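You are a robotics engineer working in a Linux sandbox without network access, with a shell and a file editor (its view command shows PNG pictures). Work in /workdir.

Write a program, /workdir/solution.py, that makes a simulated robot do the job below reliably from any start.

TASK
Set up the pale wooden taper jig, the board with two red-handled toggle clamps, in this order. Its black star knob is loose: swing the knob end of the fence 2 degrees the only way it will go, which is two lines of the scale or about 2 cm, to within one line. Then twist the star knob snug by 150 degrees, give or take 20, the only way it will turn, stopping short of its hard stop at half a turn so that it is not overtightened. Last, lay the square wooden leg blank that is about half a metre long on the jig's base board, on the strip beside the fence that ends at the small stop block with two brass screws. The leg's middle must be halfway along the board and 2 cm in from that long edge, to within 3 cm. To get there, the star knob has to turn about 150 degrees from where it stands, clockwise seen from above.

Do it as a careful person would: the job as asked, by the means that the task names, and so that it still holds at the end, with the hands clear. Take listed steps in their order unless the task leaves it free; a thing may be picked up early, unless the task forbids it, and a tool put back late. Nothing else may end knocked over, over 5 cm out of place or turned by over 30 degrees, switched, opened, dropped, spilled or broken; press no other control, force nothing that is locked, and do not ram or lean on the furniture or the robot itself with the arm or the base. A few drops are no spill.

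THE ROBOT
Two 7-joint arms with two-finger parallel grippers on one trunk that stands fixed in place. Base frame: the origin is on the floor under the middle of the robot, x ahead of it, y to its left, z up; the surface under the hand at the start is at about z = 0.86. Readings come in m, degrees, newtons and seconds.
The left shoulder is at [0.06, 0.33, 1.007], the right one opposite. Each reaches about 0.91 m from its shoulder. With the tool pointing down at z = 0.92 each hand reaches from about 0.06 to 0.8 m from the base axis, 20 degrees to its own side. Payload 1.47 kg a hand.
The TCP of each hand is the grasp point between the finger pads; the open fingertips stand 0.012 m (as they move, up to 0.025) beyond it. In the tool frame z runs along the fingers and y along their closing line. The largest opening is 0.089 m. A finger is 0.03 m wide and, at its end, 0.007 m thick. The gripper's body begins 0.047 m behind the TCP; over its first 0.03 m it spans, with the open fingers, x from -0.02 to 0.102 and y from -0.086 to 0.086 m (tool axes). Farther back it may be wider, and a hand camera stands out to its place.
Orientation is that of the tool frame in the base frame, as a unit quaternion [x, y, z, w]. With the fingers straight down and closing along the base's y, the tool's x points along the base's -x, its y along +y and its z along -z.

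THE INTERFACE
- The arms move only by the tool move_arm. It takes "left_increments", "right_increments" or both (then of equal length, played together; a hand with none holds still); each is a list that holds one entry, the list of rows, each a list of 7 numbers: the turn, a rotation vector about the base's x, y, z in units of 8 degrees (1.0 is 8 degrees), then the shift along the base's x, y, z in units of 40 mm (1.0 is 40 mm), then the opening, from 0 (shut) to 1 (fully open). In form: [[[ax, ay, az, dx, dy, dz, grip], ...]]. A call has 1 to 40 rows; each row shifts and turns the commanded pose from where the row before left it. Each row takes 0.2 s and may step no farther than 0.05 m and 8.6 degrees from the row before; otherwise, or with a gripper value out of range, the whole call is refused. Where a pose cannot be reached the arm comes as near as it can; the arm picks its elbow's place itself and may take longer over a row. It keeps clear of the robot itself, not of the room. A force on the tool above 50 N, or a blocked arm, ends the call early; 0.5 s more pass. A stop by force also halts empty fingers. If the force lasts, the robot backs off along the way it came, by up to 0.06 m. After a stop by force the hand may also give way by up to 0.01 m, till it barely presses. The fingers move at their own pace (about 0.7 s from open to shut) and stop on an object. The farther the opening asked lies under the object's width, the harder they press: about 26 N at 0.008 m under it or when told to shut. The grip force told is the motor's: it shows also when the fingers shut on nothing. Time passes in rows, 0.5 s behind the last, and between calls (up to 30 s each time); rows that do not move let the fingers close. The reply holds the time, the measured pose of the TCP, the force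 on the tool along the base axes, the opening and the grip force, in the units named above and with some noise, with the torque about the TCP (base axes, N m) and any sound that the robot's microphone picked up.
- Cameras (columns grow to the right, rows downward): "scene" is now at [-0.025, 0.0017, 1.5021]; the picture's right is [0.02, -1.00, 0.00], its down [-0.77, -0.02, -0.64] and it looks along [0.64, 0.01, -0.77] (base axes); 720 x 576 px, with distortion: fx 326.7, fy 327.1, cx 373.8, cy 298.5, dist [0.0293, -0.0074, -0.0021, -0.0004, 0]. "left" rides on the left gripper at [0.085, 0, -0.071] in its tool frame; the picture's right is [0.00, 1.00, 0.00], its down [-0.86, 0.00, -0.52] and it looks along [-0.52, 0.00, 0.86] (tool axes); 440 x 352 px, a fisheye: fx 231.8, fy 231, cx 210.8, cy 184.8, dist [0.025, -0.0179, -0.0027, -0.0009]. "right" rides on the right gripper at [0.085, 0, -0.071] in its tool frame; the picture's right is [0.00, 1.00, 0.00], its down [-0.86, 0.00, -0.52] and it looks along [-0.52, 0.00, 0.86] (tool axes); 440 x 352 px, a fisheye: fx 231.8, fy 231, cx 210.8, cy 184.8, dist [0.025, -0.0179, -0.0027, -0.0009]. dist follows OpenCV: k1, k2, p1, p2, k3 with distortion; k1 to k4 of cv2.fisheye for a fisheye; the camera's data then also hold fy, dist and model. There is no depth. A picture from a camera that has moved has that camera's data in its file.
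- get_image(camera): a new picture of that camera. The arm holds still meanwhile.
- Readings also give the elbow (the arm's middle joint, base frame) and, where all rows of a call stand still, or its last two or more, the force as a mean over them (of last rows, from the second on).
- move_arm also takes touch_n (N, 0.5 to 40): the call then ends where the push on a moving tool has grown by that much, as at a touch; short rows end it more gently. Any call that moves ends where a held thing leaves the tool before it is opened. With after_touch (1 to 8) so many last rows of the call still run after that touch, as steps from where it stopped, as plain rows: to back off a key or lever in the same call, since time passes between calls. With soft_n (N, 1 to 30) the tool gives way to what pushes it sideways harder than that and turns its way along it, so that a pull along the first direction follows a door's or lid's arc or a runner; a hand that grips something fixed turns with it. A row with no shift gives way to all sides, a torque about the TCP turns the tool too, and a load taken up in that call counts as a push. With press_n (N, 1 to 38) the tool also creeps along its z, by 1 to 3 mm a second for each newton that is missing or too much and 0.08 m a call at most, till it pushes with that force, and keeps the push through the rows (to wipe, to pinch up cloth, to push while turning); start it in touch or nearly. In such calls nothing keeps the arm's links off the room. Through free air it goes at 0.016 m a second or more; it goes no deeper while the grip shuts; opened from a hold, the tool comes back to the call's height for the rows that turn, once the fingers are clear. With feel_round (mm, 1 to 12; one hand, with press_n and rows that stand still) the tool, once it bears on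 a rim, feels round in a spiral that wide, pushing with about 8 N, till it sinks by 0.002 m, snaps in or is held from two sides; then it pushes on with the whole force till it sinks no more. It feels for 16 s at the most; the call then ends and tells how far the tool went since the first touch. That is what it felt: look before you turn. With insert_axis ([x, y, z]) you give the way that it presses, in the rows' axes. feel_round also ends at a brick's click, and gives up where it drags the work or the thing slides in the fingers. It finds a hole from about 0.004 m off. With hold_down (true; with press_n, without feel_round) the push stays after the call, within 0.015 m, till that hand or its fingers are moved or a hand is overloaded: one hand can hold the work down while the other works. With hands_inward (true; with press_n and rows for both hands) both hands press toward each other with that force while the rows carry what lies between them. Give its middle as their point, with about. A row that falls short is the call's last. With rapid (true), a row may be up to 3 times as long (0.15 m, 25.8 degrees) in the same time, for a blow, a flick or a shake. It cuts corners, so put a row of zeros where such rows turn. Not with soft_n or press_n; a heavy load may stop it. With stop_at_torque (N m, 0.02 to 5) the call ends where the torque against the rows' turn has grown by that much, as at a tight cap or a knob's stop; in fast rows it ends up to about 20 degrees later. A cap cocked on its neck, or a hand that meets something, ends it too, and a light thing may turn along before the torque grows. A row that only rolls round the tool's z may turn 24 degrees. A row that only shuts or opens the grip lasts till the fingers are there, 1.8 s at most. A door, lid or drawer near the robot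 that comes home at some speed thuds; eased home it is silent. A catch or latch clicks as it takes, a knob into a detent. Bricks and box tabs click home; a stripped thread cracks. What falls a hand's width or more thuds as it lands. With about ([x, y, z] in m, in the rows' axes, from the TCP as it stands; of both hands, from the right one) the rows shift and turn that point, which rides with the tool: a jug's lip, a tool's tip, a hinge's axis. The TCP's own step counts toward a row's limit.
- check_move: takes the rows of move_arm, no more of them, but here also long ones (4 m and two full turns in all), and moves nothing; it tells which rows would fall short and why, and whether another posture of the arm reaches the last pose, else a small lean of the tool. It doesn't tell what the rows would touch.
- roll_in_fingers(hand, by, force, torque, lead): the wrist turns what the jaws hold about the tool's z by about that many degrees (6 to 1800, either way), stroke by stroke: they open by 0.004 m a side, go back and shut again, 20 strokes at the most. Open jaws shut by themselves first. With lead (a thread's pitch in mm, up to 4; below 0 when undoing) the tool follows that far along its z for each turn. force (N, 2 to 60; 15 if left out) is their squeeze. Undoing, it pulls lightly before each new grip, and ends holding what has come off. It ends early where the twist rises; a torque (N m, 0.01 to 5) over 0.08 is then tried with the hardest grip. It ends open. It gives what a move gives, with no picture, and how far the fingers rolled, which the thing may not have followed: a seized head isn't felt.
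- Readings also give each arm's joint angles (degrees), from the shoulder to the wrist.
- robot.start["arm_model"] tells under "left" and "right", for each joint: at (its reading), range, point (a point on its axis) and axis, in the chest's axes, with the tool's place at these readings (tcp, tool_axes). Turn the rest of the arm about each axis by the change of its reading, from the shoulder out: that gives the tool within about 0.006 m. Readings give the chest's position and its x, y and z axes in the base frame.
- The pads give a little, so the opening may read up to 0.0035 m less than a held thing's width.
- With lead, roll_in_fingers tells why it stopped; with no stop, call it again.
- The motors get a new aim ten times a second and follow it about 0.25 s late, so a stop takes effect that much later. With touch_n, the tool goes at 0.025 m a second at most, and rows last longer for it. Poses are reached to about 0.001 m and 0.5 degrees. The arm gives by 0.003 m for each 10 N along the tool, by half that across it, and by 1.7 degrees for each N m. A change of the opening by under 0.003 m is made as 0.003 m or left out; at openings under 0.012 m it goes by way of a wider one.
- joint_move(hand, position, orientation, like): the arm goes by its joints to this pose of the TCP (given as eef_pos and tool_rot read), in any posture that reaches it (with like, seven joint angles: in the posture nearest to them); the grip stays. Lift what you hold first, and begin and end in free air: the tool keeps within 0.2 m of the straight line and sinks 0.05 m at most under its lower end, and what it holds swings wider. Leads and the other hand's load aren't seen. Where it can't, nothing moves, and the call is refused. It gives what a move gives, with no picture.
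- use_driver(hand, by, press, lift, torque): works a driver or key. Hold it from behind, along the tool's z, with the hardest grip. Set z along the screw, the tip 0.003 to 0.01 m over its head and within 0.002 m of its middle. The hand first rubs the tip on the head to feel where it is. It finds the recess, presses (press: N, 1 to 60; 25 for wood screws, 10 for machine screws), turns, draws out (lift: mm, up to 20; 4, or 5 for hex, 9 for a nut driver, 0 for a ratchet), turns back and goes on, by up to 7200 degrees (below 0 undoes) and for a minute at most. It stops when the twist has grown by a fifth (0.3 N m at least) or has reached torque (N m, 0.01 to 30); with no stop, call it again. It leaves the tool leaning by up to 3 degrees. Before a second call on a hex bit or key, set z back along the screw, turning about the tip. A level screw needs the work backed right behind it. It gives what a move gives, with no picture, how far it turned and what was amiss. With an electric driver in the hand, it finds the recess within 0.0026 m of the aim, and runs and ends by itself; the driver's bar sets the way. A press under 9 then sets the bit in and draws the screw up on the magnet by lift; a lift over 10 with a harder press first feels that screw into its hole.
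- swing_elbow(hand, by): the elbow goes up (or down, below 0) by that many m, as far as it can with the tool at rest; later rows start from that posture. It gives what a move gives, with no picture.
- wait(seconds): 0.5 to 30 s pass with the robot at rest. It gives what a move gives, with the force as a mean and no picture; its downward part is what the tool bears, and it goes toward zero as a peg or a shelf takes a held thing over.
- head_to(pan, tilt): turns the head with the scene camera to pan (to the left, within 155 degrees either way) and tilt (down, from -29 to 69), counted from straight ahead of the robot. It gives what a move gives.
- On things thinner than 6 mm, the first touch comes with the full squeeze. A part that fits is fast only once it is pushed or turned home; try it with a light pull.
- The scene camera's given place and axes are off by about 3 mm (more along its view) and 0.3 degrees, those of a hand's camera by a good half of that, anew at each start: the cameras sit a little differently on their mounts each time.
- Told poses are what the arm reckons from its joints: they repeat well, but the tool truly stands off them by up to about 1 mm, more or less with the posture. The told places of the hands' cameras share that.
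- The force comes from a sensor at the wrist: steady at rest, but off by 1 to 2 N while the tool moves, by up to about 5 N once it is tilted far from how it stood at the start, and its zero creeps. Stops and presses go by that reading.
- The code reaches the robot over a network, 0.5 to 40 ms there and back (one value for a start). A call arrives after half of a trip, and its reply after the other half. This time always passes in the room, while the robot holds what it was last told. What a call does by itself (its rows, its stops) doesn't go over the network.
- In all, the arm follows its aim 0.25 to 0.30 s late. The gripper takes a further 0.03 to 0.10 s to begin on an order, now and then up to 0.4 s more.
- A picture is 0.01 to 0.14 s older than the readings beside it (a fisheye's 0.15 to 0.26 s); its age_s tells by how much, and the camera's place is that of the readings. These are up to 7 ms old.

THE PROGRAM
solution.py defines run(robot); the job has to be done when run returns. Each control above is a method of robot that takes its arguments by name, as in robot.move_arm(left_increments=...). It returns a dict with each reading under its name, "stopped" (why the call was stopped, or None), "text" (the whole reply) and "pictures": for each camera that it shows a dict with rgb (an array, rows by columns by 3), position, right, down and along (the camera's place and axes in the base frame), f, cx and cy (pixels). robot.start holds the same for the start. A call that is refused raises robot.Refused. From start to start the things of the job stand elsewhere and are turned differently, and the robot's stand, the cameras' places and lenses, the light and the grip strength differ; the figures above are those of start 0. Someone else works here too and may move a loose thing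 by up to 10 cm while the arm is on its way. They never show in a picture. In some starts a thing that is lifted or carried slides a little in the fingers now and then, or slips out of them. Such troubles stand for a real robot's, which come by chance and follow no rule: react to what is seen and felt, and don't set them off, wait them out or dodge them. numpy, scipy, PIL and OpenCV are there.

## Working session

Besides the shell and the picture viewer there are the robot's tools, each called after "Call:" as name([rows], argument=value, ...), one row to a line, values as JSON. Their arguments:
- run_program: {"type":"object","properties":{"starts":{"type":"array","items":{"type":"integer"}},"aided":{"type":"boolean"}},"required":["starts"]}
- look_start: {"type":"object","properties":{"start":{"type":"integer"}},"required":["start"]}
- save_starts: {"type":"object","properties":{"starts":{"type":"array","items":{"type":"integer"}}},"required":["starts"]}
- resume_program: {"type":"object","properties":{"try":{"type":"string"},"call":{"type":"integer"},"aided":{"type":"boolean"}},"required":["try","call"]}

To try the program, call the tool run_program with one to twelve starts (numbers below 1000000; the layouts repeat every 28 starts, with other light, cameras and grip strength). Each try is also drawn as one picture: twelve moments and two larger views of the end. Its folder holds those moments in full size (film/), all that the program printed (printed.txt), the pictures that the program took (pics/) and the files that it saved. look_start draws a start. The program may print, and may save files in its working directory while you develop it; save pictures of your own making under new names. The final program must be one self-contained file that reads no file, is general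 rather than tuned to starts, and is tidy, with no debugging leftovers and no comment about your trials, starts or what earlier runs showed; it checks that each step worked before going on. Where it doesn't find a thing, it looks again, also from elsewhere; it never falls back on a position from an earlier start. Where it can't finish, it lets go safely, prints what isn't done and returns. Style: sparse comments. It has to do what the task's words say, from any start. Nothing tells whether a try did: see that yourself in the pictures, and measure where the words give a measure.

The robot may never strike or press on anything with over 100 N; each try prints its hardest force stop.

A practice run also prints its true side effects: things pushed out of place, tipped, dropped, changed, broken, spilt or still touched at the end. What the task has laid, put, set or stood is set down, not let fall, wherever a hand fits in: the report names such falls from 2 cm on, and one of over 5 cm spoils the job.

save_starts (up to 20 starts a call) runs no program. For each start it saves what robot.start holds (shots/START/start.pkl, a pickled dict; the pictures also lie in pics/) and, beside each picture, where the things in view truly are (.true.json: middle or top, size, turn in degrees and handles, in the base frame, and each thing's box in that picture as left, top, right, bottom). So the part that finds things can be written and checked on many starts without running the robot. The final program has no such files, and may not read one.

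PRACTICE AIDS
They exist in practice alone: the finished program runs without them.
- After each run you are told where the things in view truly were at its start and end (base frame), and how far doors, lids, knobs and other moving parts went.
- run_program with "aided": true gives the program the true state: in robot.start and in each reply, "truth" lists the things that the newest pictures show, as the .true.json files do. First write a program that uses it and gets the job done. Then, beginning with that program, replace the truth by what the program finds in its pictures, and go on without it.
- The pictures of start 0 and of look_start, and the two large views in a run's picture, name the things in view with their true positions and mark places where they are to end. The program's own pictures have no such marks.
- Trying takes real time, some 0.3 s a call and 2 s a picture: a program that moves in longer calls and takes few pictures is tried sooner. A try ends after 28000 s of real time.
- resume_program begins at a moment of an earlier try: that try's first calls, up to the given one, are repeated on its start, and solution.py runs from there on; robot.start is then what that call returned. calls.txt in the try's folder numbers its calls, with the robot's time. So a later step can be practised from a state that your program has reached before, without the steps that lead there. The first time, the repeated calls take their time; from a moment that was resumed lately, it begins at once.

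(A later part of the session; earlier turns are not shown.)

```bash
cd /workdir && cat dev/part1.py
```

```text
"""Set up the taper jig: swing its fence, snug its star knob, lay the leg blank on it.

Lengths are in metres, angles in degrees. A thing's pose is [x, y, yaw, z of its
underside, slope along its length]. The jig's own axes run along the board toward
the knob and across it, away from the strip that takes the leg.
"""
from collections import namedtuple

import cv2
import numpy as np
from scipy.spatial.transform import Rotation

BENCH_Z, BOARD_Z, FENCE_Z = 0.860, 0.878, 0.914
BOARD_LENGTH, BOARD_WIDTH, FENCE_WIDTH = 0.640, 0.234, 0.070
STRIP_EDGE = -BOARD_WIDTH / 2
PIVOT = np.array([-0.245, -0.023])
KNOB_ARM, KNOB_Z, KNOB_HEIGHT, LOBE_PITCH = 0.493, 0.932, 0.0115, 72.0
HANDLES, HANDLE_Z = np.array([[-0.13, 0.04], [0.12, 0.04]]), 0.962
LEG_LENGTH, LEG_SIDE = 0.483, 0.045

SWING, TWIST, LEG_INSET = 2.0, 150.0, 0.020
MAX_STROKE = 54.0
CARRY_Z, CLEAR_Z, HOVER = BOARD_Z + 0.014, 1.04, 0.055

SHOULDERS = {"left": np.array([0.06, 0.33, 1.007]), "right": np.array([0.06, -0.33, 1.007])}
WRIST_TO_TCP, WRIST_OFFSET, MAX_STRETCH, MIN_STRETCH = 0.247, 0.076, 0.634, 0.33
FULL_OPENING, FINGER_REACH, FINGER_WIDTH, FINGER_THICKNESS = 0.089, 0.0235, 0.030, 0.014
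HAND_CAMERA = np.array([0.085, 0.0, -0.071])
UP = np.array([0.0, 0.0, 1.0])


class Failure(Exception):
    """A step cannot be finished."""


# ---------------------------------------------------------------- geometry

def heading(angle):
    return np.array([np.cos(np.radians(angle)), np.sin(np.radians(angle))])


def bearing(vector):
    return np.degrees(np.arctan2(vector[1], vector[0]))


def wrap(angle, period=360.0):
    return (angle + period / 2) % period - period / 2


def turned(xy, angle):
    xy = np.asarray(xy, float)
    c, s = heading(angle)
    return np.stack([c * xy[..., 0] - s * xy[..., 1], s * xy[..., 0] + c * xy[..., 1]], -1)


def to_base(pose, local):
    return pose[:2] + turned(local, pose[2])


def to_local(pose, xy):
    return turned(np.asarray(xy)[..., :2] - pose[:2], -pose[2])


def at_height(xy, z):
    xy = np.asarray(xy, float)
    return np.concatenate([xy, np.broadcast_to(z, xy.shape[:-1])[..., None]], -1)


def spin(angle):
    return Rotation.from_euler("z", angle, degrees=True)


def tool(yaw, tilt):
    """Fingers down, the camera's side toward yaw, the fingertips leaning that way by tilt."""
    return Rotation.from_euler("ZYX", [yaw, -tilt, 180], degrees=True)


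def grip_pose(xy, z, floor, yaw, tilt):
    """Tool pose with the fingers' centre line through (xy, z) and their lowest corner at floor."""
    rot = tool(yaw, tilt)
    axis = rot.apply(UP)
    tip_z = floor + FINGER_WIDTH / 2 * np.sin(np.radians(tilt))
    return at_height(xy, z) + axis * ((tip_z - z) / axis[2] - FINGER_REACH), rot


# ---------------------------------------------------------------- vision

OUTSIDE = -99.0
Shape = namedtuple("Shape", "points normals side height layer contrast slack")
Fit = namedtuple("Fit", "pose support sides")


def box(length, width, height, layer, contrast, slack):
    """Outline of a box; sides 0 and 1 are the long ones, 2 and 3 the ends."""
    along = np.linspace(-1, 1, 48) * (length / 2 - 0.008)
    across = np.linspace(-1, 1, 12) * (width / 2 - 0.008)
    points = [(a, s * width / 2) for s in (-1, 1) for a in along]
    points += [(s * length / 2, b) for s in (-1, 1) for b in across]
    side = np.repeat(range(4), [48, 48, 12, 12])
    normals = np.array([[0.0, -1], [0, 1], [-1, 0], [1, 0]])[side]
    return Shape(np.array(points), normals, side, height, layer, contrast, np.array(slack))


def star():
    """Outline of the knob, with a lobe along its yaw."""
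    angle = np.arange(0, 360, 6.0)
    radius = 0.0181 + 0.0024 * np.cos(np.radians(5 * angle))
    points = (radius * heading(angle)).T
    normals = turned(np.roll(points, -1, 0) - np.roll(points, 1, 0), -90)
    normals /= np.linalg.norm(normals, axis=1, keepdims=True)
    return Shape(points, normals, (angle // 90).astype(int), KNOB_HEIGHT, "dark", 0.16,
                 np.array([0.01, 0.01, 30, 1e-5, 1e-5]))


BOARD = box(BOARD_LENGTH, BOARD_WIDTH, BOARD_Z - BENCH_Z, "pine", 0.10, [0.01, 0.01, 2, 1e-5, 1e-5])
LEG = box(LEG_LENGTH, LEG_SIDE, LEG_SIDE, "cherry", 0.12, [0.01, 0.01, 2, 0.01, 0.05])
KNOB = star()


def robot_balls(readings):
    """Balls (centre, radius) that cover both arms."""
    balls = []
    for side, shoulder in SHOULDERS.items():
        tcp = np.array(readings[side + "_eef_pos"])
        rot = Rotation.from_quat(readings[side + "_tool_rot"])
        chain = [shoulder - 0.22 * UP, shoulder, np.array(readings[side + "_elbow"]),
                 tcp + rot.apply([0, 0, -WRIST_TO_TCP])]
        for a, b in zip(chain, chain[1:]):
            balls += [(centre, 0.09) for centre in np.linspace(a, b, 5)]
        half = readings[side + "_width"] / 2
        hand = [([0, 0, -0.17], 0.06), ([0, 0, -0.10], 0.06), (HAND_CAMERA, 0.03)]
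        hand += [([0, s * (half + out), z], radius) for s in (-1, 1) for out, z, radius in
                 ((0.008, 0.010, 0.018), (0.008, -0.008, 0.018), (0.012, -0.026, 0.02), (0.03, -0.052, 0.028))]
        balls += [(tcp + rot.apply(centre), radius) for centre, radius in hand]
    return balls


class View:
    """One picture as colour layers that are read at points of the room; NaN where the robot is in the way."""

    def __init__(self, picture, readings):
        self.picture = picture
        self.origin = np.array(picture["position"], float)
        self.axes = np.array([picture["right"], picture["down"], picture["along"]], float)
        self.fisheye = picture.get("model") == "fisheye"
        self.focal = np.array([picture["f"], picture.get("fy", picture["f"])], float)
        self.centre = np.array([picture["cx"], picture["cy"]], float)
        rgb = cv2.GaussianBlur(np.asarray(picture["rgb"], np.float32), (0, 0), 0.8)
        r, g, b = np.log(rgb + 15).transpose(2, 0, 1)
        layers = {"pine": g - b - 0.75 * (r - g), "cherry": r - g,
                  "red": r - g - 0.7 * (g - b), "dark": -rgb[..., 0] / 255}
        hidden = self._hidden(readings, r.shape)
        self.layers = {name: np.where(hidden, np.nan, layer).astype(np.float32) for name, layer in layers.items()}

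    def _hidden(self, readings, size):
        rows, columns = np.mgrid[1:size[0]:3, 1:size[1]:3]
        xy = (np.stack([columns, rows], -1) - self.centre) / self.focal
        radius = np.linalg.norm(xy, axis=-1) + 1e-9
        angle = radius if self.fisheye else np.arctan(radius)
        rays = at_height(xy * (np.sin(angle) / radius)[..., None], np.cos(angle)) @ self.axes
        hidden = angle > 1.02
        for centre, ball_radius in robot_balls(readings):
            offset = centre - self.origin
            clear = offset @ offset - ball_radius ** 2
            if clear > 0:
                hidden |= rays @ offset > np.sqrt(clear)
        return cv2.resize(hidden.astype(np.uint8), size[::-1], interpolation=cv2.INTER_NEAREST) > 0

    def project(self, points):
        local = (points - self.origin) @ self.axes.T
        xy, z = local[..., :2], local[..., 2:]
        radius = np.linalg.norm(xy, axis=-1, keepdims=True) + 1e-9
        angle = np.arctan2(radius, z)
        k = np.append(self.picture.get("dist", []), np.zeros(5))
        if self.fisheye:
            xy = xy / radius * angle * np.polyval([k[3], k[2], k[1], k[0], 1], angle ** 2)
        else:
            xy = xy / np.maximum(z, 0.01)
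            r2 = (xy ** 2).sum(-1, keepdims=True)
            tangential = np.array([k[3], k[2]])
            xy = xy * (np.polyval([k[4], k[1], k[0], 1], r2) + 2 * (xy @ tangential)[..., None]) + r2 * tangential
        return np.where(angle < 1.1, self.centre + self.focal * xy, OUTSIDE)

    def read(self, layer, points):
        """Layer values at a two-dimensional array of points."""
        return cv2.remap(self.layers[layer], self.project(points).astype(np.float32), None,
                         cv2.INTER_LINEAR, borderValue=float("nan"))

    def plan(self, layer, z, cell=0.004):
        """The layer as a map of the plane at height z, and the place of each of its cells."""
        grid = np.stack(np.meshgrid(np.arange(-0.3, 1.15, cell), np.arange(-1.15, 1.15, cell)), -1)
        return self.read(layer, at_height(grid, z)), grid

    def cover(self, leg):
        """Hides the leg from the search for the board's edges."""
        half = LEG_SIDE / 2
        rings = [[[*to_base(leg, [along, across]), leg[3] + leg[4] * along + up]
                  for across in (-half, half) for up in (0, LEG_SIDE)]
                 for along in np.linspace(-LEG_LENGTH / 2, LEG_LENGTH / 2, 25)]
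        pixels = self.project(np.array(rings))
        for piece in np.concatenate([pixels[:-1], pixels[1:]], 1):
            if (piece != OUTSIDE).all():
                cv2.fillConvexPoly(self.layers["pine"], cv2.convexHull(piece.round().astype(np.int32)), float("nan"))

    def silhouette(self, shape, poses):
        """Outline points and normals for each pose: lower edges of the faces that show, else upper edges."""
        poses = np.atleast_2d(poses)[:, None]
        xy = poses[..., :2] + turned(shape.points, poses[..., 2])
        normals = turned(shape.normals, poses[..., 2])
        away = ((self.origin[:2] - xy) * normals).sum(-1) < 0
        z = poses[..., 3] + poses[..., 4] * shape.points[:, 0] + shape.height * away
        return at_height(xy, z), at_height(normals, 0.0)


def blobs(mask, grid, least):
    count, labels, stats, _ = cv2.connectedComponentsWithStats(mask.astype(np.uint8))
    return [grid[labels == i] for i in range(1, count) if stats[i, cv2.CC_STAT_AREA] >= least]


def outline_score(views, shape, poses, margin):
    """How much the colour inside each posed outline stands out from that outside."""
    total = 0
    for view in views:
        points, normals = view.silhouette(shape, poses)
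        step = view.read(shape.layer, points - margin * normals) - view.read(shape.layer, points + margin * normals)
        total = total + np.nan_to_num(np.clip(step / shape.contrast, -0.5, 1)).mean(1)
    return total


def climb(views, shape, pose, margins):
    size = np.linalg.norm(shape.points, axis=1).max()
    steps = np.mgrid[-2:3, -2:3, -2:3].reshape(3, -1).T
    for margin in margins:
        poses = np.tile(pose, (len(steps), 1))
        poses[:, :3] += steps * margin * np.array([0.7, 0.7, np.degrees(0.7 / size)])
        pose = poses[np.argmax(outline_score(views, shape, poses, margin) - 0.002 * (steps ** 2).sum(1))]
    return pose


def edge_offsets(view, shape, pose, window):
    """Per outline point: offset of the nearby edge (NaN if none), its noise, visibility, pose Jacobian."""
    points, normals = (a[0] for a in view.silhouette(shape, pose))
    gain = np.linalg.norm(view.project(points + 0.001 * normals) - view.project(points), axis=1)
    pixel = 0.001 / np.clip(gain, 0.1, 5)
    count = int(min(60, 2 * window / pixel.min() + 6))
    offsets = pixel[:, None] * np.arange(-count - 3, count + 4) / 2
    profile = view.read(shape.layer, points[:, None] + offsets[..., None] * normals[:, None])
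    drop, offsets = profile[:, :-6] - profile[:, 6:], offsets[:, 3:-3]
    visible = np.isfinite(drop[:, count - 1:count + 2]).all(1)
    drop = np.nan_to_num(drop)
    span = (window + 3 * pixel)[:, None]
    peak = np.argmax(drop * np.maximum(1 - (offsets / span) ** 4, 0), 1)[:, None]
    strength = np.take_along_axis(drop, peak, 1)
    weight = np.maximum(drop - 0.6 * strength, 0) * (np.abs(np.arange(2 * count + 1) - peak) <= 5) + 1e-12
    found = visible & (strength[:, 0] > 0.3 * shape.contrast)
    offset = np.where(found, (weight * offsets).sum(1) / weight.sum(1), np.nan)
    sight = points - view.origin
    noise = 0.5 * pixel + 0.005 * np.linalg.norm(sight, axis=1)
    parallax = (sight * normals).sum(1) / -sight[:, 2]
    lever = (turned(shape.points, 90) * shape.normals).sum(1) * np.pi / 180
    jacobian = np.column_stack([normals[:, :2], lever, parallax, parallax * shape.points[:, 0]])
    return offset, noise, visible, jacobian


def refine(views, shape, pose, windows):
    """Robust least squares of the outline on the edges. Each side is met (1), missed (-1) or hidden (0)."""
    prior = np.array(pose, float)
    pose = prior.copy()
    for window in windows:
        offset, noise, visible, jacobian = (
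            np.concatenate(parts) for parts in zip(*(edge_offsets(view, shape, pose, window) for view in views)))
        found, offset, change = np.isfinite(offset), np.nan_to_num(offset), np.zeros(5)
        for spread in (window, window / 2, window / 4, 0, 0):
            misfit = (offset - jacobian @ change) / (noise + spread)
            weighted = jacobian.T * found / (noise * (1 + misfit ** 2)) ** 2
            change = np.linalg.solve(weighted @ jacobian + np.diag(shape.slack ** -2.0),
                                     weighted @ offset + (prior - pose) / shape.slack ** 2)
        pose += change
    met = found & (np.abs(offset - jacobian @ change) < 0.0008 + 1.6 * noise)
    side = np.tile(shape.side, len(views))
    hits, seen = np.bincount(side, met), np.bincount(side, visible)
    sides = np.where(hits >= np.maximum(4, 0.4 * seen), 1, np.where(seen >= 8, -1, 0))
    return Fit(pose, hits.sum() / max(seen.sum(), 10), sides)


def handle_redness(views, poses):
    """Strongest red at each toggle handle of each jig pose; NaN for a handle out of sight."""
    poses = np.atleast_2d(poses)[:, None]
    patch = np.mgrid[-1:2, -1:2].reshape(2, -1).T * [0.008, 0.018]
    xy = poses[..., :2] + turned((HANDLES[:, None] + patch).reshape(-1, 2), poses[..., 2])
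    red = np.array([view.read("red", at_height(xy, HANDLE_Z)) for view in views]).reshape(len(views), -1, 2, 9)
    strongest = np.nan_to_num(red).max((0, 3))
    return np.where(np.isfinite(red).all(3).any(0) | (strongest > 0.35), strongest, np.nan)


def find_jig(views, hint=None):
    """Pose of the pale board that carries the red handles, or None."""
    guesses = []
    for view in views:
        red, grid = view.plan("red", HANDLE_Z)
        spots = [cells.mean(0) for cells in blobs(red > 0.42, grid, 8) if len(cells) < 300]
        guesses += [[*(spot - turned(handle, yaw)), yaw, BENCH_Z, 0]
                    for spot in spots[:40] for handle in HANDLES for yaw in range(-180, 180, 5)]
    starts = [] if hint is None else [hint]
    if guesses:
        guesses = np.array(guesses)
        score = outline_score(views, BOARD, guesses, 0.022) / len(views)
        score += 0.15 * np.nan_to_num(np.clip(handle_redness(views, guesses) / 0.2 - 1, -1, 1)).sum(1)
        starts += [climb(views, BOARD, guesses[i], (0.016, 0.008, 0.005)) for i in np.argsort(-score)[:3]]
    best, best_score = None, 0
    for rank, start in enumerate(starts):
        fit = refine(views, BOARD, start, (0.008, 0.004, 0.002))
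        red = handle_redness(views, fit.pose)[0]
        known = hint is not None and rank == 0
        placed = fit.sides[:2].max() > 0 and (known or fit.sides[2:].max() > 0)
        if fit.support > 0.5 and placed and (red > 0.3).any() and not (red < 0.3).any():
            score = outline_score(views, BOARD, fit.pose, 0.006)[0] * (1.1 if known else 1)
            if score > best_score:
                best, best_score = fit.pose, score
    return best


def find_knob(view, places):
    """Pose of the star knob close to one of the places, or None."""
    guesses = np.array([[*xy, yaw, KNOB_Z, 0] for xy in places for yaw in range(0, 72, 12)])
    start = guesses[np.argmax(outline_score([view], KNOB, guesses, 0.005))]
    start = climb([view], KNOB, start, (0.004, 0.002))
    trials = start + np.outer(np.arange(-36, 36, 4), [0, 0, 1, 0, 0])
    fit = refine([view], KNOB, trials[np.argmax(outline_score([view], KNOB, trials, 0.0015))], (0.002, 0.001, 0.001))
    return fit.pose if fit.support > 0.7 and fit.sides.sum() >= 2 else None


def find_leg(views, hint=None):
    """Pose of the reddish bar with the leg's length and width, or None."""
    starts = [] if hint is None else [hint]
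    for view in views:
        cherry, grid = view.plan("cherry", BENCH_Z + 0.03)
        for level in np.arange(0.04, 0.4, 0.04):
            mask = cv2.morphologyEx((cherry > level).astype(np.uint8), cv2.MORPH_OPEN, np.ones((6, 6), np.uint8))
            for cells in blobs(mask, grid, 600):
                centre, size, yaw = cv2.minAreaRect(cells.astype(np.float32))
                fresh = all(np.linalg.norm(start[:2] - centre) > 0.015 for start in starts)
                if fresh and abs(max(size) - LEG_LENGTH) < 0.07 and min(size) < 0.13:
                    starts.append(np.array([*centre, yaw + 90 * (size[1] > size[0]), BENCH_Z + 0.005, 0]))
    best, best_score = None, 0
    for rank, start in enumerate(starts):
        known = hint is not None and rank == 0
        start = start if known else climb(views, LEG, start, (0.014, 0.007))
        fit = refine(views, LEG, start, (0.012, 0.006, 0.003, 0.002))
        outlined = fit.sides[:2].sum() == 2 and fit.sides[2:].sum() >= (0 if known else 1)
        if fit.support > 0.6 and outlined and abs(fit.pose[3] - BOARD_Z) < 0.045:
            score = outline_score(views, LEG, fit.pose, 0.007)[0] * fit.sides.sum()
            if score > best_score:
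                best, best_score = fit.pose, score
    return best


def fence_angle(jig, knob):
    return -bearing(to_local(jig, knob) - PIVOT)
```

```bash
cd /workdir && cat dev/part2.py && cat dev/debug.py && cat dev/build.sh
```

```text
def pointing(leg, yaw):
    """The same leg pose, counted from the end that lies toward yaw."""
    flipped = abs(wrap(leg[2] - yaw)) > 90
    return np.array([leg[0], leg[1], yaw + wrap(leg[2] - yaw, 180), leg[3], -leg[4] if flipped else leg[4]])


def leg_frame(leg):
    return at_height(leg[:2], leg[3]), Rotation.from_euler("ZY", [np.radians(leg[2]), -np.arctan(leg[4])])


# ---------------------------------------------------------------- arms

class Arm:
    def __init__(self, robot, readings, side):
        self.robot, self.readings, self.side = robot, readings, side
        self.sign = 1 if side == "left" else -1
        self.shoulder = SHOULDERS[side]
        self.opening = FULL_OPENING
        self.pos, self.rot = self.measured()

    def measured(self):
        return np.array(self.readings[self.side + "_eef_pos"]), Rotation.from_quat(self.readings[self.side + "_tool_rot"])

    def holds(self, width):
        return abs(self.readings[self.side + "_width"] - width) < 0.005

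    def direction(self, xy):
        return bearing(xy[:2] - self.shoulder[:2])

    def stretch(self, pos, rot):
        """Distance from shoulder to wrist that a tool pose needs."""
        axis = rot.apply(UP)
        flange = pos - WRIST_TO_TCP * axis - self.shoulder
        return np.hypot(flange @ axis, np.linalg.norm(np.cross(flange, axis)) - WRIST_OFFSET)

    def drawn_in(self, pos, rot):
        """The pose, shifted toward the shoulder until it is in reach."""
        while self.stretch(pos, rot) > MAX_STRETCH and np.linalg.norm((pos - self.shoulder)[:2]) > 0.2:
            pos = pos - at_height(0.004 * heading(self.direction(pos)), 0.0)
        return pos, rot

    def follow(self, poses, **stops):
        """Goes through the poses; tells whether it got to the last one without being stopped."""
        poses = poses + poses[-1:]
        for first in range(0, len(poses), 40):
            rows, pos, rot = [], self.pos, self.rot
            for next_pos, next_rot in poses[first:first + 40]:
                turn = (next_rot * rot.inv()).as_rotvec(degrees=True)
                rows.append([*(turn / 8).tolist(), *((next_pos - pos) / 0.04).tolist(), float(self.opening / FULL_OPENING)])
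                pos, rot = next_pos, next_rot
            reply = self.robot.move_arm(**{self.side + "_increments": [rows]}, **stops)
            self.readings.update(reply)
            real_pos, real_rot = self.measured()
            if reply["stopped"] or np.linalg.norm(real_pos - pos) > 0.005 or (real_rot * rot.inv()).magnitude() > 0.05:
                self.pos, self.rot = real_pos, real_rot
                return False
            self.pos, self.rot = pos, rot
        return True

    def line(self, pos, rot, pace=0.03, **stops):
        turn = (rot * self.rot.inv()).as_rotvec()
        count = int(max(np.linalg.norm(pos - self.pos), 0.26 * np.linalg.norm(turn)) / pace) + 1
        return self.follow([(self.pos + (pos - self.pos) * t, Rotation.from_rotvec(turn * t) * self.rot)
                            for t in np.linspace(0, 1, count + 1)[1:]], **stops)

    def feel(self, pos, rot, force=4.0):
        """A slow straight move that ends at a touch."""
        return self.line(pos, rot, pace=0.005, touch_n=force)

    def swivel(self, xy, angle, count, **stops):
        centre = at_height(xy, 0.0)
        return self.follow([(centre + spin(a).apply(self.pos - centre), spin(a) * self.rot)
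                            for a in np.linspace(0, angle, count + 1)[1:]], **stops)

    def jaws(self, opening, shift=0.0):
        self.opening = min(opening, FULL_OPENING)
        self.follow([(self.pos + shift, self.rot)] * 2)

    def rise(self, z=CLEAR_Z):
        if self.pos[2] < CLEAR_Z - HOVER:
            self.line(self.pos + HOVER * UP, self.rot, pace=0.012)
        if self.pos[2] < z - 0.005:
            self.line(*self.drawn_in(at_height(self.pos[:2], z), self.rot))

    def hover(self, pos, rot):
        """Comes down to just above a grip pose."""
        self.line(*self.drawn_in(at_height(pos[:2], CLEAR_Z), rot))
        return self.feel(pos + HOVER * UP, rot)

    def station(self, direction, distance):
        """Takes a plain posture, high above the bench, that points in the direction."""
        self.rise(1.17)
        pos, rot = at_height(self.shoulder[:2] + distance * heading(direction), 1.21), tool(direction, 20)
        try:
            self.readings.update(self.robot.joint_move(
                hand=self.side, position=pos.tolist(), orientation=rot.as_quat().tolist(),
                like=[float(-self.sign * direction), 0, 0, 95, 0, 80, 0]))
            self.pos, self.rot = self.measured()
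        except self.robot.Refused:
            self.line(pos, self.rot)


class Load:
    """How the leg sits in a hand."""

    def __init__(self, arm, leg):
        pos, rot = leg_frame(leg)
        self.arm, self.offset, self.turn = arm, rot.inv().apply(arm.pos - pos), rot.inv() * arm.rot

    def hand_pose(self, leg):
        pos, rot = leg_frame(leg)
        return pos + rot.apply(self.offset), rot * self.turn

    def leg_pose(self):
        rot = self.arm.rot * self.turn.inv()
        pos, axis = self.arm.pos - rot.apply(self.offset), rot.apply([1, 0, 0])
        return np.array([pos[0], pos[1], bearing(axis), pos[2], axis[2]])

    def overlap(self):
        """How far the fingertips reach down the leg's sides."""
        return LEG_SIDE - (self.offset + self.turn.apply(FINGER_REACH * UP))[2]


# ---------------------------------------------------------------- the job

class Job:
    def __init__(self, robot):
        self.robot, self.readings = robot, dict(robot.start)
        self.arms = [Arm(robot, self.readings, side) for side in SHOULDERS]
        self.ahead = self.readings["head pan, tilt"][0]
        self.working = self.load = self.jig = self.leg = None
        self.fence = self.twist = 0.0
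        self.first_fence = self.first_lobe = None

    # ---- looking

    def view(self, camera):
        return View(self.robot.get_image(camera=camera)["pictures"][camera], self.readings)

    def face(self, pan):
        self.readings.update(self.robot.head_to(pan=float(np.clip(pan, -150, 150)), tilt=46.0))

    def park(self, arm):
        arm.station(arm.sign * np.clip(70 + arm.sign * self.ahead, 55, 115), 0.5)
        if arm is self.working:
            self.working = None

    def use(self, arm, xy):
        if self.working not in (None, arm):
            self.park(self.working)
        if self.working is None:
            arm.station(arm.direction(xy), 0.45)
            self.working = arm

    def overview(self, arm, xy, yaw, height):
        """A picture from the hand's camera straight above a place."""
        self.use(arm, xy)
        arm.rise()
        for tilt in (33, 25, 15, 5):
            rot = tool(yaw, tilt)
            pos = at_height(xy, height) - rot.apply(HAND_CAMERA)
            if arm.stretch(pos, rot) > MIN_STRETCH:
                break
        arm.opening = FULL_OPENING
        if not arm.line(*arm.drawn_in(pos, rot)):
            arm.station(arm.direction(xy), 0.45)
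            arm.line(*arm.drawn_in(pos, rot))
        return self.view(arm.side)

    def outlooks(self):
        """Pictures from ever more places: the head first, then each hand."""
        if self.working:
            self.park(self.working)
        for pan in (0, 35, -35, 0):
            self.face(self.ahead + pan)
            yield self.view("scene")
        for turn in (0, -40, 40):
            for arm in sorted(self.arms, key=lambda a: -a.sign * self.ahead):
                direction = np.clip(self.ahead + turn - 20 * arm.sign, -60, 60)
                yield self.overview(arm, arm.shoulder[:2] + 0.5 * heading(direction), direction, 1.32)

    def search(self, find, name):
        for view in self.outlooks():
            pose = find([view])
            if pose is not None:
                return pose
        raise Failure(f"the {name} is nowhere to be seen")

    def search_jig(self):
        self.jig = self.search(find_jig, "taper jig")
        self.ahead = bearing(self.jig)
        self.face(self.ahead)

    # ---- fence and knob

    def knob_place(self, fence):
        return to_base(self.jig, PIVOT + KNOB_ARM * heading(-fence))

    def look_at_knob(self):
        """Measures the fence's angle and the knob's twist; gives the arm that serves the knob, and its pose."""
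        for attempt in range(5):
            place = self.knob_place(self.fence)
            arm = min(self.arms, key=lambda a: np.linalg.norm(place - a.shoulder[:2]) - 0.02 * (a is self.working))
            view = self.overview(arm, place, self.jig[2] + 90 + 12 * wrap(attempt, 3).round(), 1.15 + 0.01 * attempt)
            jig = find_jig([view], self.jig)
            if jig is None:
                self.search_jig()
                continue
            self.jig = jig
            knob = find_knob(view, [self.knob_place(angle) for angle in np.arange(-0.5, 6, 0.5)])
            if knob is None or np.linalg.norm(knob[:2] - place) > 0.03:
                continue
            self.fence = fence_angle(jig, knob)
            lobe = knob[2] - jig[2] + self.fence
            if self.first_fence is None:
                self.first_fence, self.first_lobe = self.fence, lobe
            self.twist += wrap(self.first_lobe - lobe - self.twist, LOBE_PITCH)
            return arm, knob
        raise Failure("the star knob is not to be seen")

    def take_knob(self, arm, knob, stroke):
        """Grips the knob with one pad on a lobe, ready for a clockwise stroke; gives its axis, or None."""
        yaw = arm.direction(knob) + stroke / 2
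        yaw += wrap(knob[2] + 90 - yaw, LOBE_PITCH / 2)
        yaws = (yaw - np.copysign(MAX_STROKE, stroke), yaw)

        def grip(xy, yaw, tilt):
            return grip_pose(xy, KNOB_Z + KNOB_HEIGHT / 2, FENCE_Z + 0.006, yaw, tilt)

        for tilt in range(20, 50, 3):
            poses = [grip(knob[:2], y, tilt) for y in yaws]
            if max(arm.stretch(pos + HOVER * UP, rot) for pos, rot in poses) < MAX_STRETCH:
                break
        arm.opening = 0.064
        sightings = []
        for pos, rot in poses:
            arrived = arm.line(pos + HOVER * UP, rot) if sightings else arm.hover(pos, rot)
            seen = find_knob(self.view(arm.side), [knob[:2]]) if arrived else None
            if seen is None or np.linalg.norm(seen[:2] - knob[:2]) > 0.008:
                return None
            sightings.append(complex(*seen[:2]))
        # The camera's mounting error turns with the hand, so two sightings cancel it.
        first, second = np.exp(1j * np.radians(yaws))
        axis = sightings[1] - second * (sightings[1] - sightings[0]) / (second - first)
        axis = np.array([axis.real, axis.imag])
        lobe = min((yaw - 90, yaw + 90), key=lambda a: abs(wrap(a - knob[2], LOBE_PITCH)))
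        if not arm.feel(*grip(axis + 0.0017 * heading(lobe), yaw, tilt)):
            return None
        arm.jaws(0.0)
        if not arm.holds(0.040):
            arm.jaws(0.064)
            return None
        return axis

    def swing_fence(self):
        for _ in range(7):
            arm, knob = self.look_at_knob()
            missing = self.first_fence + SWING - self.fence
            if abs(missing) < 0.25:
                return
            if self.take_knob(arm, knob, 0.0) is not None:
                arm.swivel(to_base(self.jig, PIVOT), -missing, 8, touch_n=12.0)
                arm.jaws(0.064)
                self.fence += missing
        raise Failure("the fence does not come to its line")

    def twist_knob(self, goal):
        """Twists in strokes shorter than a lobe's pitch, so that a picture tells how far each one went."""
        for _ in range(9):
            arm, knob = self.look_at_knob()
            missing = goal - self.twist
            if abs(missing) < 6:
                return
            stroke = missing / np.ceil(abs(missing) / MAX_STROKE)
            axis = self.take_knob(arm, knob, stroke)
            if axis is not None:
                before = arm.rot
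                arm.swivel(axis, -stroke, 12, stop_at_torque=1.2)
                self.twist -= 0.7 * (arm.rot * before.inv()).as_rotvec(degrees=True)[2]
                arm.jaws(0.064)
        raise Failure("the star knob does not turn far enough")

    def snug_knob(self):
        for _ in range(2):
            self.twist_knob(TWIST)
            if abs(self.fence - self.first_fence - SWING) < 0.7:
                return
            self.twist_knob(8.0)
            self.swing_fence()
        raise Failure("the fence does not stay at its line")

    # ---- leg

    def fence_face(self, along):
        """Where the fence's near face is, across the board."""
        return PIVOT[1] - FENCE_WIDTH / 2 - (along - PIVOT[0]) * np.tan(np.radians(self.fence))

    def leg_at(self, across, z):
        """Leg pose halfway along the board, parallel to the fence."""
        return np.array([*to_base(self.jig, [0.0, across]), self.jig[2] - self.fence, z, 0.0])

    def leg_on_strip(self):
        along, across = to_local(self.jig, self.leg)
        return (abs(along) < 0.1 and STRIP_EDGE + 0.003 < across < self.fence_face(along) - 0.015
                and abs(self.leg[3] - BOARD_Z) < 0.014)

    def leg_miss(self):
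        return np.abs(to_local(self.jig, self.leg) - [0.0, STRIP_EDGE + LEG_INSET])

    def leg_grip(self):
        """Arm, turn from the leg's yaw and tilt that serve best both where the leg lies and where it goes."""
        choices = []
        for arm in self.arms:
            for turn in (0, 180):
                for tilt in range(15, 45, 5):
                    stretch, wrist = [], []
                    for leg in (self.leg, self.leg_at(STRIP_EDGE + LEG_INSET, BOARD_Z)):
                        pos, rot = grip_pose(leg[:2], leg[3] + LEG_SIDE, leg[3] + LEG_SIDE + 0.04, leg[2] + turn, tilt)
                        stretch.append(arm.stretch(pos, rot))
                        wrist.append(abs(wrap(leg[2] + turn - arm.direction(leg))))
                    cost = (tilt + 30 * max(stretch) + 0.1 * max(wrist) - 5 * (arm is self.working)
                            + 3000 * max(0, max(stretch) - MAX_STRETCH) + 100 * max(0, MIN_STRETCH - min(stretch)))
                    choices.append((cost, arm, turn, tilt))
        return min(choices, key=lambda choice: choice[0])[1:]

    def sight(self, views, leg):
        """Finds leg and jig afresh; tells whether both were seen."""
        leg = find_leg(views, leg)
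        if leg is None:
            return False
        self.leg = pointing(leg, self.jig[2])
        for view in views:
            view.cover(leg)
        jig = find_jig(views, self.jig)
        if jig is not None:
            self.jig = jig
        return jig is not None

    def look_at_leg(self):
        for attempt in range(5):
            if self.leg is None:
                self.leg = pointing(self.search(find_leg, "leg blank"), self.jig[2])
                self.face(self.ahead)
            expected = self.leg
            place = expected[:2] + turned([0.0, 0.03 * (attempt % 2)], expected[2])
            views = [self.overview(self.leg_grip()[0], place, expected[2] + 90, 1.22), self.view("scene")]
            if not self.sight(views, expected):
                if attempt:
                    self.search_jig()
                    self.leg = None
            elif np.linalg.norm(self.leg[:2] - expected[:2]) < 0.05:
                return
        raise Failure("the leg blank and the jig are not to be seen together")

    def take_leg(self, floor, far_room):
        """Grips the leg's middle, the fingertips down to floor and the far pad within far_room of it."""
        arm, turn, tilt = self.leg_grip()
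        self.use(arm, self.leg)
        before, near_room = self.leg, 0.037
        far_room = min(far_room, near_room)
        arm.opening = near_room + far_room

        def grip(leg):
            xy = to_base(leg, [0.0, (far_room - near_room) / 2])
            return grip_pose(xy, (floor + leg[3] + LEG_SIDE) / 2, floor, leg[2] + turn, tilt)

        pos, rot = grip(before)
        lift = max(before[3] + LEG_SIDE + 0.025 - floor, 0.035)
        if not arm.hover(pos + (lift - HOVER) * UP, rot):
            return False
        jig = self.jig
        if not self.sight([self.view(arm.side), self.view("scene")], before):
            return False
        moved = to_local(before, self.leg)
        if (np.abs(moved) > [0.02, 0.008]).any() or np.linalg.norm(self.jig[:2] - jig[:2]) > 0.015:
            return False
        self.leg[:2] = to_base(before, [0.0, moved[1]])
        if not arm.feel(*grip(self.leg)):
            return False
        arm.jaws(0.0)
        if not arm.holds(LEG_SIDE):
            arm.jaws(near_room + far_room)
            return False
        self.leg[:2] += turned([0.0, to_local(self.leg, arm.pos)[1]], self.leg[2])
        self.load = Load(arm, self.leg)
        return True

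    def sight_load(self):
        """Measures how the leg sits in the hand now; tells whether it is still held well."""
        arm = self.load.arm
        if not arm.holds(LEG_SIDE) or not self.sight([self.view(arm.side), self.view("scene")], self.load.leg_pose()):
            return False
        load = Load(arm, self.leg)
        if load.overlap() < 0.012 or abs(load.offset[0]) > 0.06 or abs(load.offset[1]) > 0.01 or abs(self.leg[4]) > 0.12:
            return False
        self.load = load
        return True

    def line_up(self):
        """Carries the leg, low over the bench, to its place in front of the strip."""
        arm = self.load.arm
        for _ in range(5):
            if not self.sight_load():
                return False
            goal = self.leg_at(STRIP_EDGE - 0.058, CARRY_Z)
            if (np.abs(self.leg - goal) < [0.008, 0.008, 1.5, 0.005, 0.02]).all():
                return True
            level = np.array([*self.leg[:3], CARRY_Z, 0.0])
            if not (np.abs(self.leg - level) < [1, 1, 1, 0.004, 0.015]).all():
                arm.line(*self.load.hand_pose(level), pace=0.008)
            ends = to_local(self.jig, to_base(level, [[-LEG_LENGTH / 2, LEG_SIDE / 2], [LEG_LENGTH / 2, LEG_SIDE / 2]]))
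            close = ends[:, 1].max() - (STRIP_EDGE - 0.018)
            if close > 0:
                level[:2] -= close * heading(self.jig[2] + 90)
                arm.feel(*self.load.hand_pose(level), force=6.0)
            if arm.holds(LEG_SIDE):
                arm.line(*self.load.hand_pose(goal), pace=0.015)
        return False

    def bring_in(self):
        """Moves the leg over the strip, as far in as leaves the far finger room beside the fence."""
        arm = self.load.arm
        for clearance in (0.003, 0.004, 0.005):
            if not self.line_up():
                return
            outside = arm.pos, arm.rot
            across = self.fence_face(0.0) - clearance - FINGER_THICKNESS - LEG_SIDE / 2
            pos, rot = self.load.hand_pose(self.leg_at(across, CARRY_Z))
            if arm.feel(pos, rot) or not arm.holds(LEG_SIDE):
                return
            if np.linalg.norm(arm.pos - pos) < 0.004:
                arm.line(arm.pos - at_height(0.002 * heading(self.jig[2] + 90), 0.0), rot)
                return
            arm.line(*outside, pace=0.012)

    def set_down(self):
        """Lowers the leg until something bears it, and lets go."""
        load, arm = self.load, self.load.arm
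        outward = at_height(-heading(self.jig[2] + 90), 0.0)
        for _ in range(3):
            leg = load.leg_pose()
            ground = BOARD_Z if to_local(self.jig, leg)[1] > STRIP_EDGE - LEG_SIDE / 2 else BENCH_Z
            if not arm.holds(LEG_SIDE) or leg[3] < ground + 0.004:
                break
            arm.feel(arm.pos + (ground - 0.008 - leg[3]) * UP, arm.rot, force=5.0)
            if arm.holds(LEG_SIDE) and load.leg_pose()[3] >= ground + 0.004:
                if not self.sight_load() or self.leg[3] < ground + 0.005:
                    break
                load = self.load
                arm.line(*load.hand_pose(self.leg * [1, 1, 1, 1, 0] + [*(0.0015 * outward[:2]), 0, 0, 0]), pace=0.005)
        self.leg, self.load = load.leg_pose(), None
        arm.jaws(LEG_SIDE + 0.0045, 0.001 * outward)
        arm.rise()

    def carry_leg(self):
        along, across = to_local(self.jig, self.leg)
        floor, far_room = BENCH_Z + 0.008, STRIP_EDGE - across - FINGER_THICKNESS - 0.003
        if far_room < LEG_SIDE / 2 + 0.006:
            floor, far_room = BOARD_Z + 0.004, self.fence_face(along) - across - FINGER_THICKNESS - 0.003
        if self.take_leg(floor, far_room):
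            self.load.arm.line(*self.load.hand_pose(np.array([*self.leg[:3], CARRY_Z, 0.0])), pace=0.008)
            self.bring_in()
            self.set_down()

    def slide_leg(self):
        """Slides the leg home on the board, held by the rim that stands above the fence."""
        if self.take_leg(FENCE_Z + 0.002, 0.032):
            arm, goal = self.load.arm, self.leg_at(STRIP_EDGE + LEG_INSET, self.leg[3])
            goal[4] = self.leg[4]
            arm.feel(*self.load.hand_pose(goal), force=11.0)
            self.leg, self.load = self.load.leg_pose(), None
            arm.jaws(0.06)
            arm.rise()

    def lay_leg(self):
        slides = 0
        for _ in range(12):
            self.look_at_leg()
            if not self.leg_on_strip():
                self.carry_leg()
            elif (self.leg_miss() < [0.012, 0.004]).all() or slides == 3:
                break
            else:
                self.slide_leg()
                slides += 1
        else:
            self.look_at_leg()
        if not self.leg_on_strip() or np.linalg.norm(self.leg_miss()) > 0.025:
            raise Failure("the leg blank does not come to lie at its place")

    # ---- start and end

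    def prepare(self):
        for arm in self.arms:
            self.park(arm)
        self.search_jig()

    def clear_hands(self):
        if self.load:
            self.set_down()
        if self.working:
            if self.working.opening == 0:
                self.working.jaws(0.064)
            self.park(self.working)


def run(robot):
    job = Job(robot)
    steps = [("finding the jig", job.prepare), ("swinging the fence", job.swing_fence),
             ("snugging the star knob", job.snug_knob), ("laying the leg blank", job.lay_leg)]
    try:
        while steps:
            steps[0][1]()
            steps.pop(0)
        along, across = to_local(job.jig, job.leg)
        print(f"Done: fence swung {job.fence - job.first_fence:.1f} degrees, knob twisted {job.twist:.0f} degrees, "
              f"leg {1000 * along:.0f} mm off halfway and {1000 * (across - STRIP_EDGE):.0f} mm in from the edge.")
    except (Failure, robot.Refused) as trouble:
        print(f"Not done: {', '.join(name for name, _ in steps)} ({trouble}).")
    try:
        job.clear_hands()
    except robot.Refused as trouble:
        print(f"Not done: clearing the hands ({trouble}).")


# ======== development logging ========
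import pickle as _pk, functools as _ft
_LOG = []; _PICS = []; _T = {}
def _say(*a): _LOG.append(' '.join(str(x) for x in a))
def _r(x, n=4): return None if x is None else np.round(np.asarray(x, float), n).tolist()
class _Spy:
    def __init__(s, r):
        s._r = r; s.start = r.start; s.Refused = r.Refused; s.last = dict(r.start); s.n = 0; s._t(r.start)
    def _t(s, x):
        for t in x.get('truth', []): _T[t['name']] = t
    def __getattr__(s, name):
        def f(**k):
            s.n += 1
            try: x = getattr(s._r, name)(**k)
            except s.Refused as e:
                _say(s.n, name, 'REFUSED', e); raise
            s._t(x)
            if name == 'get_image':
                _PICS.append((s.n, k['camera'], x['pictures'][k['camera']], {a: b for a, b in s.last.items() if a not in ('pictures', 'truth', 'arm_model', 'text')}, dict(_T)))
                _say(s.n, 'pic', k['camera'])
            else:
                s.last.update(x)
                h = k.get('hand') or ('left' if 'left_increments' in k else 'right')
                snd = [l for l in x['text'].split('\n') if 'sound' in l or 'heard' in l or 'short' in l]
                _say(s.n, name, h[0], 't', x.get('clock'), x.get(h + '_eef_pos'), 'F', x.get(h + '_wrist_force'), 'w', x.get(h + '_width'), [round(a) for a in x.get(h + '_joint angles', [])], {a: b for a, b in k.items() if a in ('touch_n', 'stop_at_torque')} or '', ('STOP ' + x['stopped'][:110]) if x['stopped'] else '', snd or '')
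            return x
        return f
def _trace(name, truth):
    g = globals()[name]
    def w(*a, **k):
        p = g(*a, **k); t = _T.get(truth); e = ''
        if p is not None and t:
            e = 'ERR %s' % _r(1000 * (p[:2] - t['centre'][:2]), 1)
            if 'yaw' in t: e += ' yaw %.1f z %.1f' % (wrap(p[2] - t['yaw'], 180), 1000 * (p[3] - t['centre'][2] + t['size'][2] / 2))
        _say('   ', name, _r(p), e); return p
    globals()[name] = w
_trace('find_jig', 'taper jig'); _trace('find_leg', 'footboard leg'); _trace('find_knob', 'star knob')
def _method(name):
    g = getattr(Job, name)
    def w(s, *a, **k):
        _say('>>', name)
        x = g(s, *a, **k)
        if name == 'look_at_knob': _say('   == fence %.2f twist %.1f' % (s.fence, s.twist), 'true', _T.get('jig fence', {}).get('now'), _T.get('star knob', {}).get('now'))
        elif name == 'look_at_leg': _say('   == leg local', _r(1000 * to_local(s.jig, s.leg) + [0, 117], 1), 'z', _r(s.leg[3]), 'yaw', _r(s.leg[2] - s.jig[2], 1), 'grip', [getattr(v, 'side', v) for v in s.leg_grip()])
        elif name == 'sight_load': _say('   == load', x, s.load and _r(1000 * s.load.offset, 1), s.load and _r(s.load.overlap()))
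        else: _say('<<', name, _r(x) if x is not None else '')
        return x
    setattr(Job, name, w)
for _n in ('look_at_knob', 'take_knob', 'look_at_leg', 'take_leg', 'sight_load', 'line_up', 'bring_in', 'set_down', 'slide_leg', 'carry_leg', 'search_jig'): _method(_n)
_run = run
def run(robot):
    try: _run(_Spy(robot))
    finally:
        open('trace.txt', 'w').write('\n'.join(_LOG) + '\n')
        _pk.dump([(n, c, {a: b for a, b in p.items()}, r, t) for n, c, p, r, t in _PICS], open('pics.pkl', 'wb'))
#!/bin/bash
cd /workdir
cat dev/part1.py dev/part2.py > dev/core.py
if [ "$1" = final ]; then cp dev/core.py solution.py; else cat dev/core.py $2 dev/debug.py > solution.py; fi
python3 -c "import ast;ast.parse(open('solution.py').read())"; python3 -m pyflakes dev/core.py 2>/dev/null; true
```

```bash
cd /workdir && sed -i 's/12 \* wrap(attempt, 3).round()/(0, 12, -12)[attempt % 3]/' dev/part2.py && grep -n "attempt % 3" dev/part2.py && dev/build.sh
```

```text
206:            view = self.overview(arm, place, self.jig[2] + 90 + (0, 12, -12)[attempt % 3], 1.15 + 0.01 * attempt)
```

Call:
run_program(starts=[6], aided=true)

```text
start 6: the program ran to its end; ended at 308 s after 183 calls; force stops 0; side effects: none; picture: runs/008_start6/film.png
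truly, at the start (base frame, m): jig fence middle [0.769, -0.021, 0.897], turned to 0.0 degrees (shut 0.0, open 5.0); star knob middle [0.783, -0.265, 0.934], turned to 0.0 degrees (shut 180.0, open 0.0); footboard leg middle [0.605, 0.15, 0.882], turned -90.0 degrees; taper jig middle [0.792, -0.017, 0.884], turned -87.0 degrees; left toggle arm middle [0.74, 0.111, 0.965], turned to 87.2 degrees (shut -1.0, open 92.0)
truly, at the end (base frame, m): jig fence middle [0.761, -0.021, 0.897], turned to 1.8 degrees (shut 0.0, open 5.0); star knob middle [0.767, -0.266, 0.934], turned to 150.0 degrees (shut 180.0, open 0.0); footboard leg middle [0.605, 0.15, 0.882], turned -90.0 degrees; taper jig middle [0.792, -0.017, 0.884], turned -87.0 degrees
truly, parts that move: jig fence turns from 0 (shut) to 5 (open) degrees: 0 at the start, 0 to 2 on the way, 1.8 at the end; star knob turns from 180 (shut) to 0 (open) degrees: 0 at the start, 0 to 150 on the way, 150 at the end; left toggle arm turns from -1 (shut) to 92 (open) degrees: 87.2 at the start, 87.2 to 87.2 on the way, 87.2 at the end; inner rail clamp crank turns from 1800 (shut) to -2925 (open) degrees: -900 at the start, -900 to -900 on the way, -900 at the end; right toggle arm turns from -1 (shut) to 92 (open) degrees: 87.2 at the start, 87.2 to 87.2 on the way, 87.2 at the end; right toggle clamp turns from -3 (shut) to 62 (open) degrees: 62 at the start, 62 to 62 on the way, 62 at the end; inner rail clamp jaw slides from 16 (shut) to -26 (open) mm: -8 at the start, -8 to -8 on the way, -8 at the end; chuck turns from 0 (shut) to 360 (open) degrees: -0 at the start, -0 to -0 on the way, -0 at the end
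Not done: laying the leg blank (the leg blank does not come to lie at its place).
```

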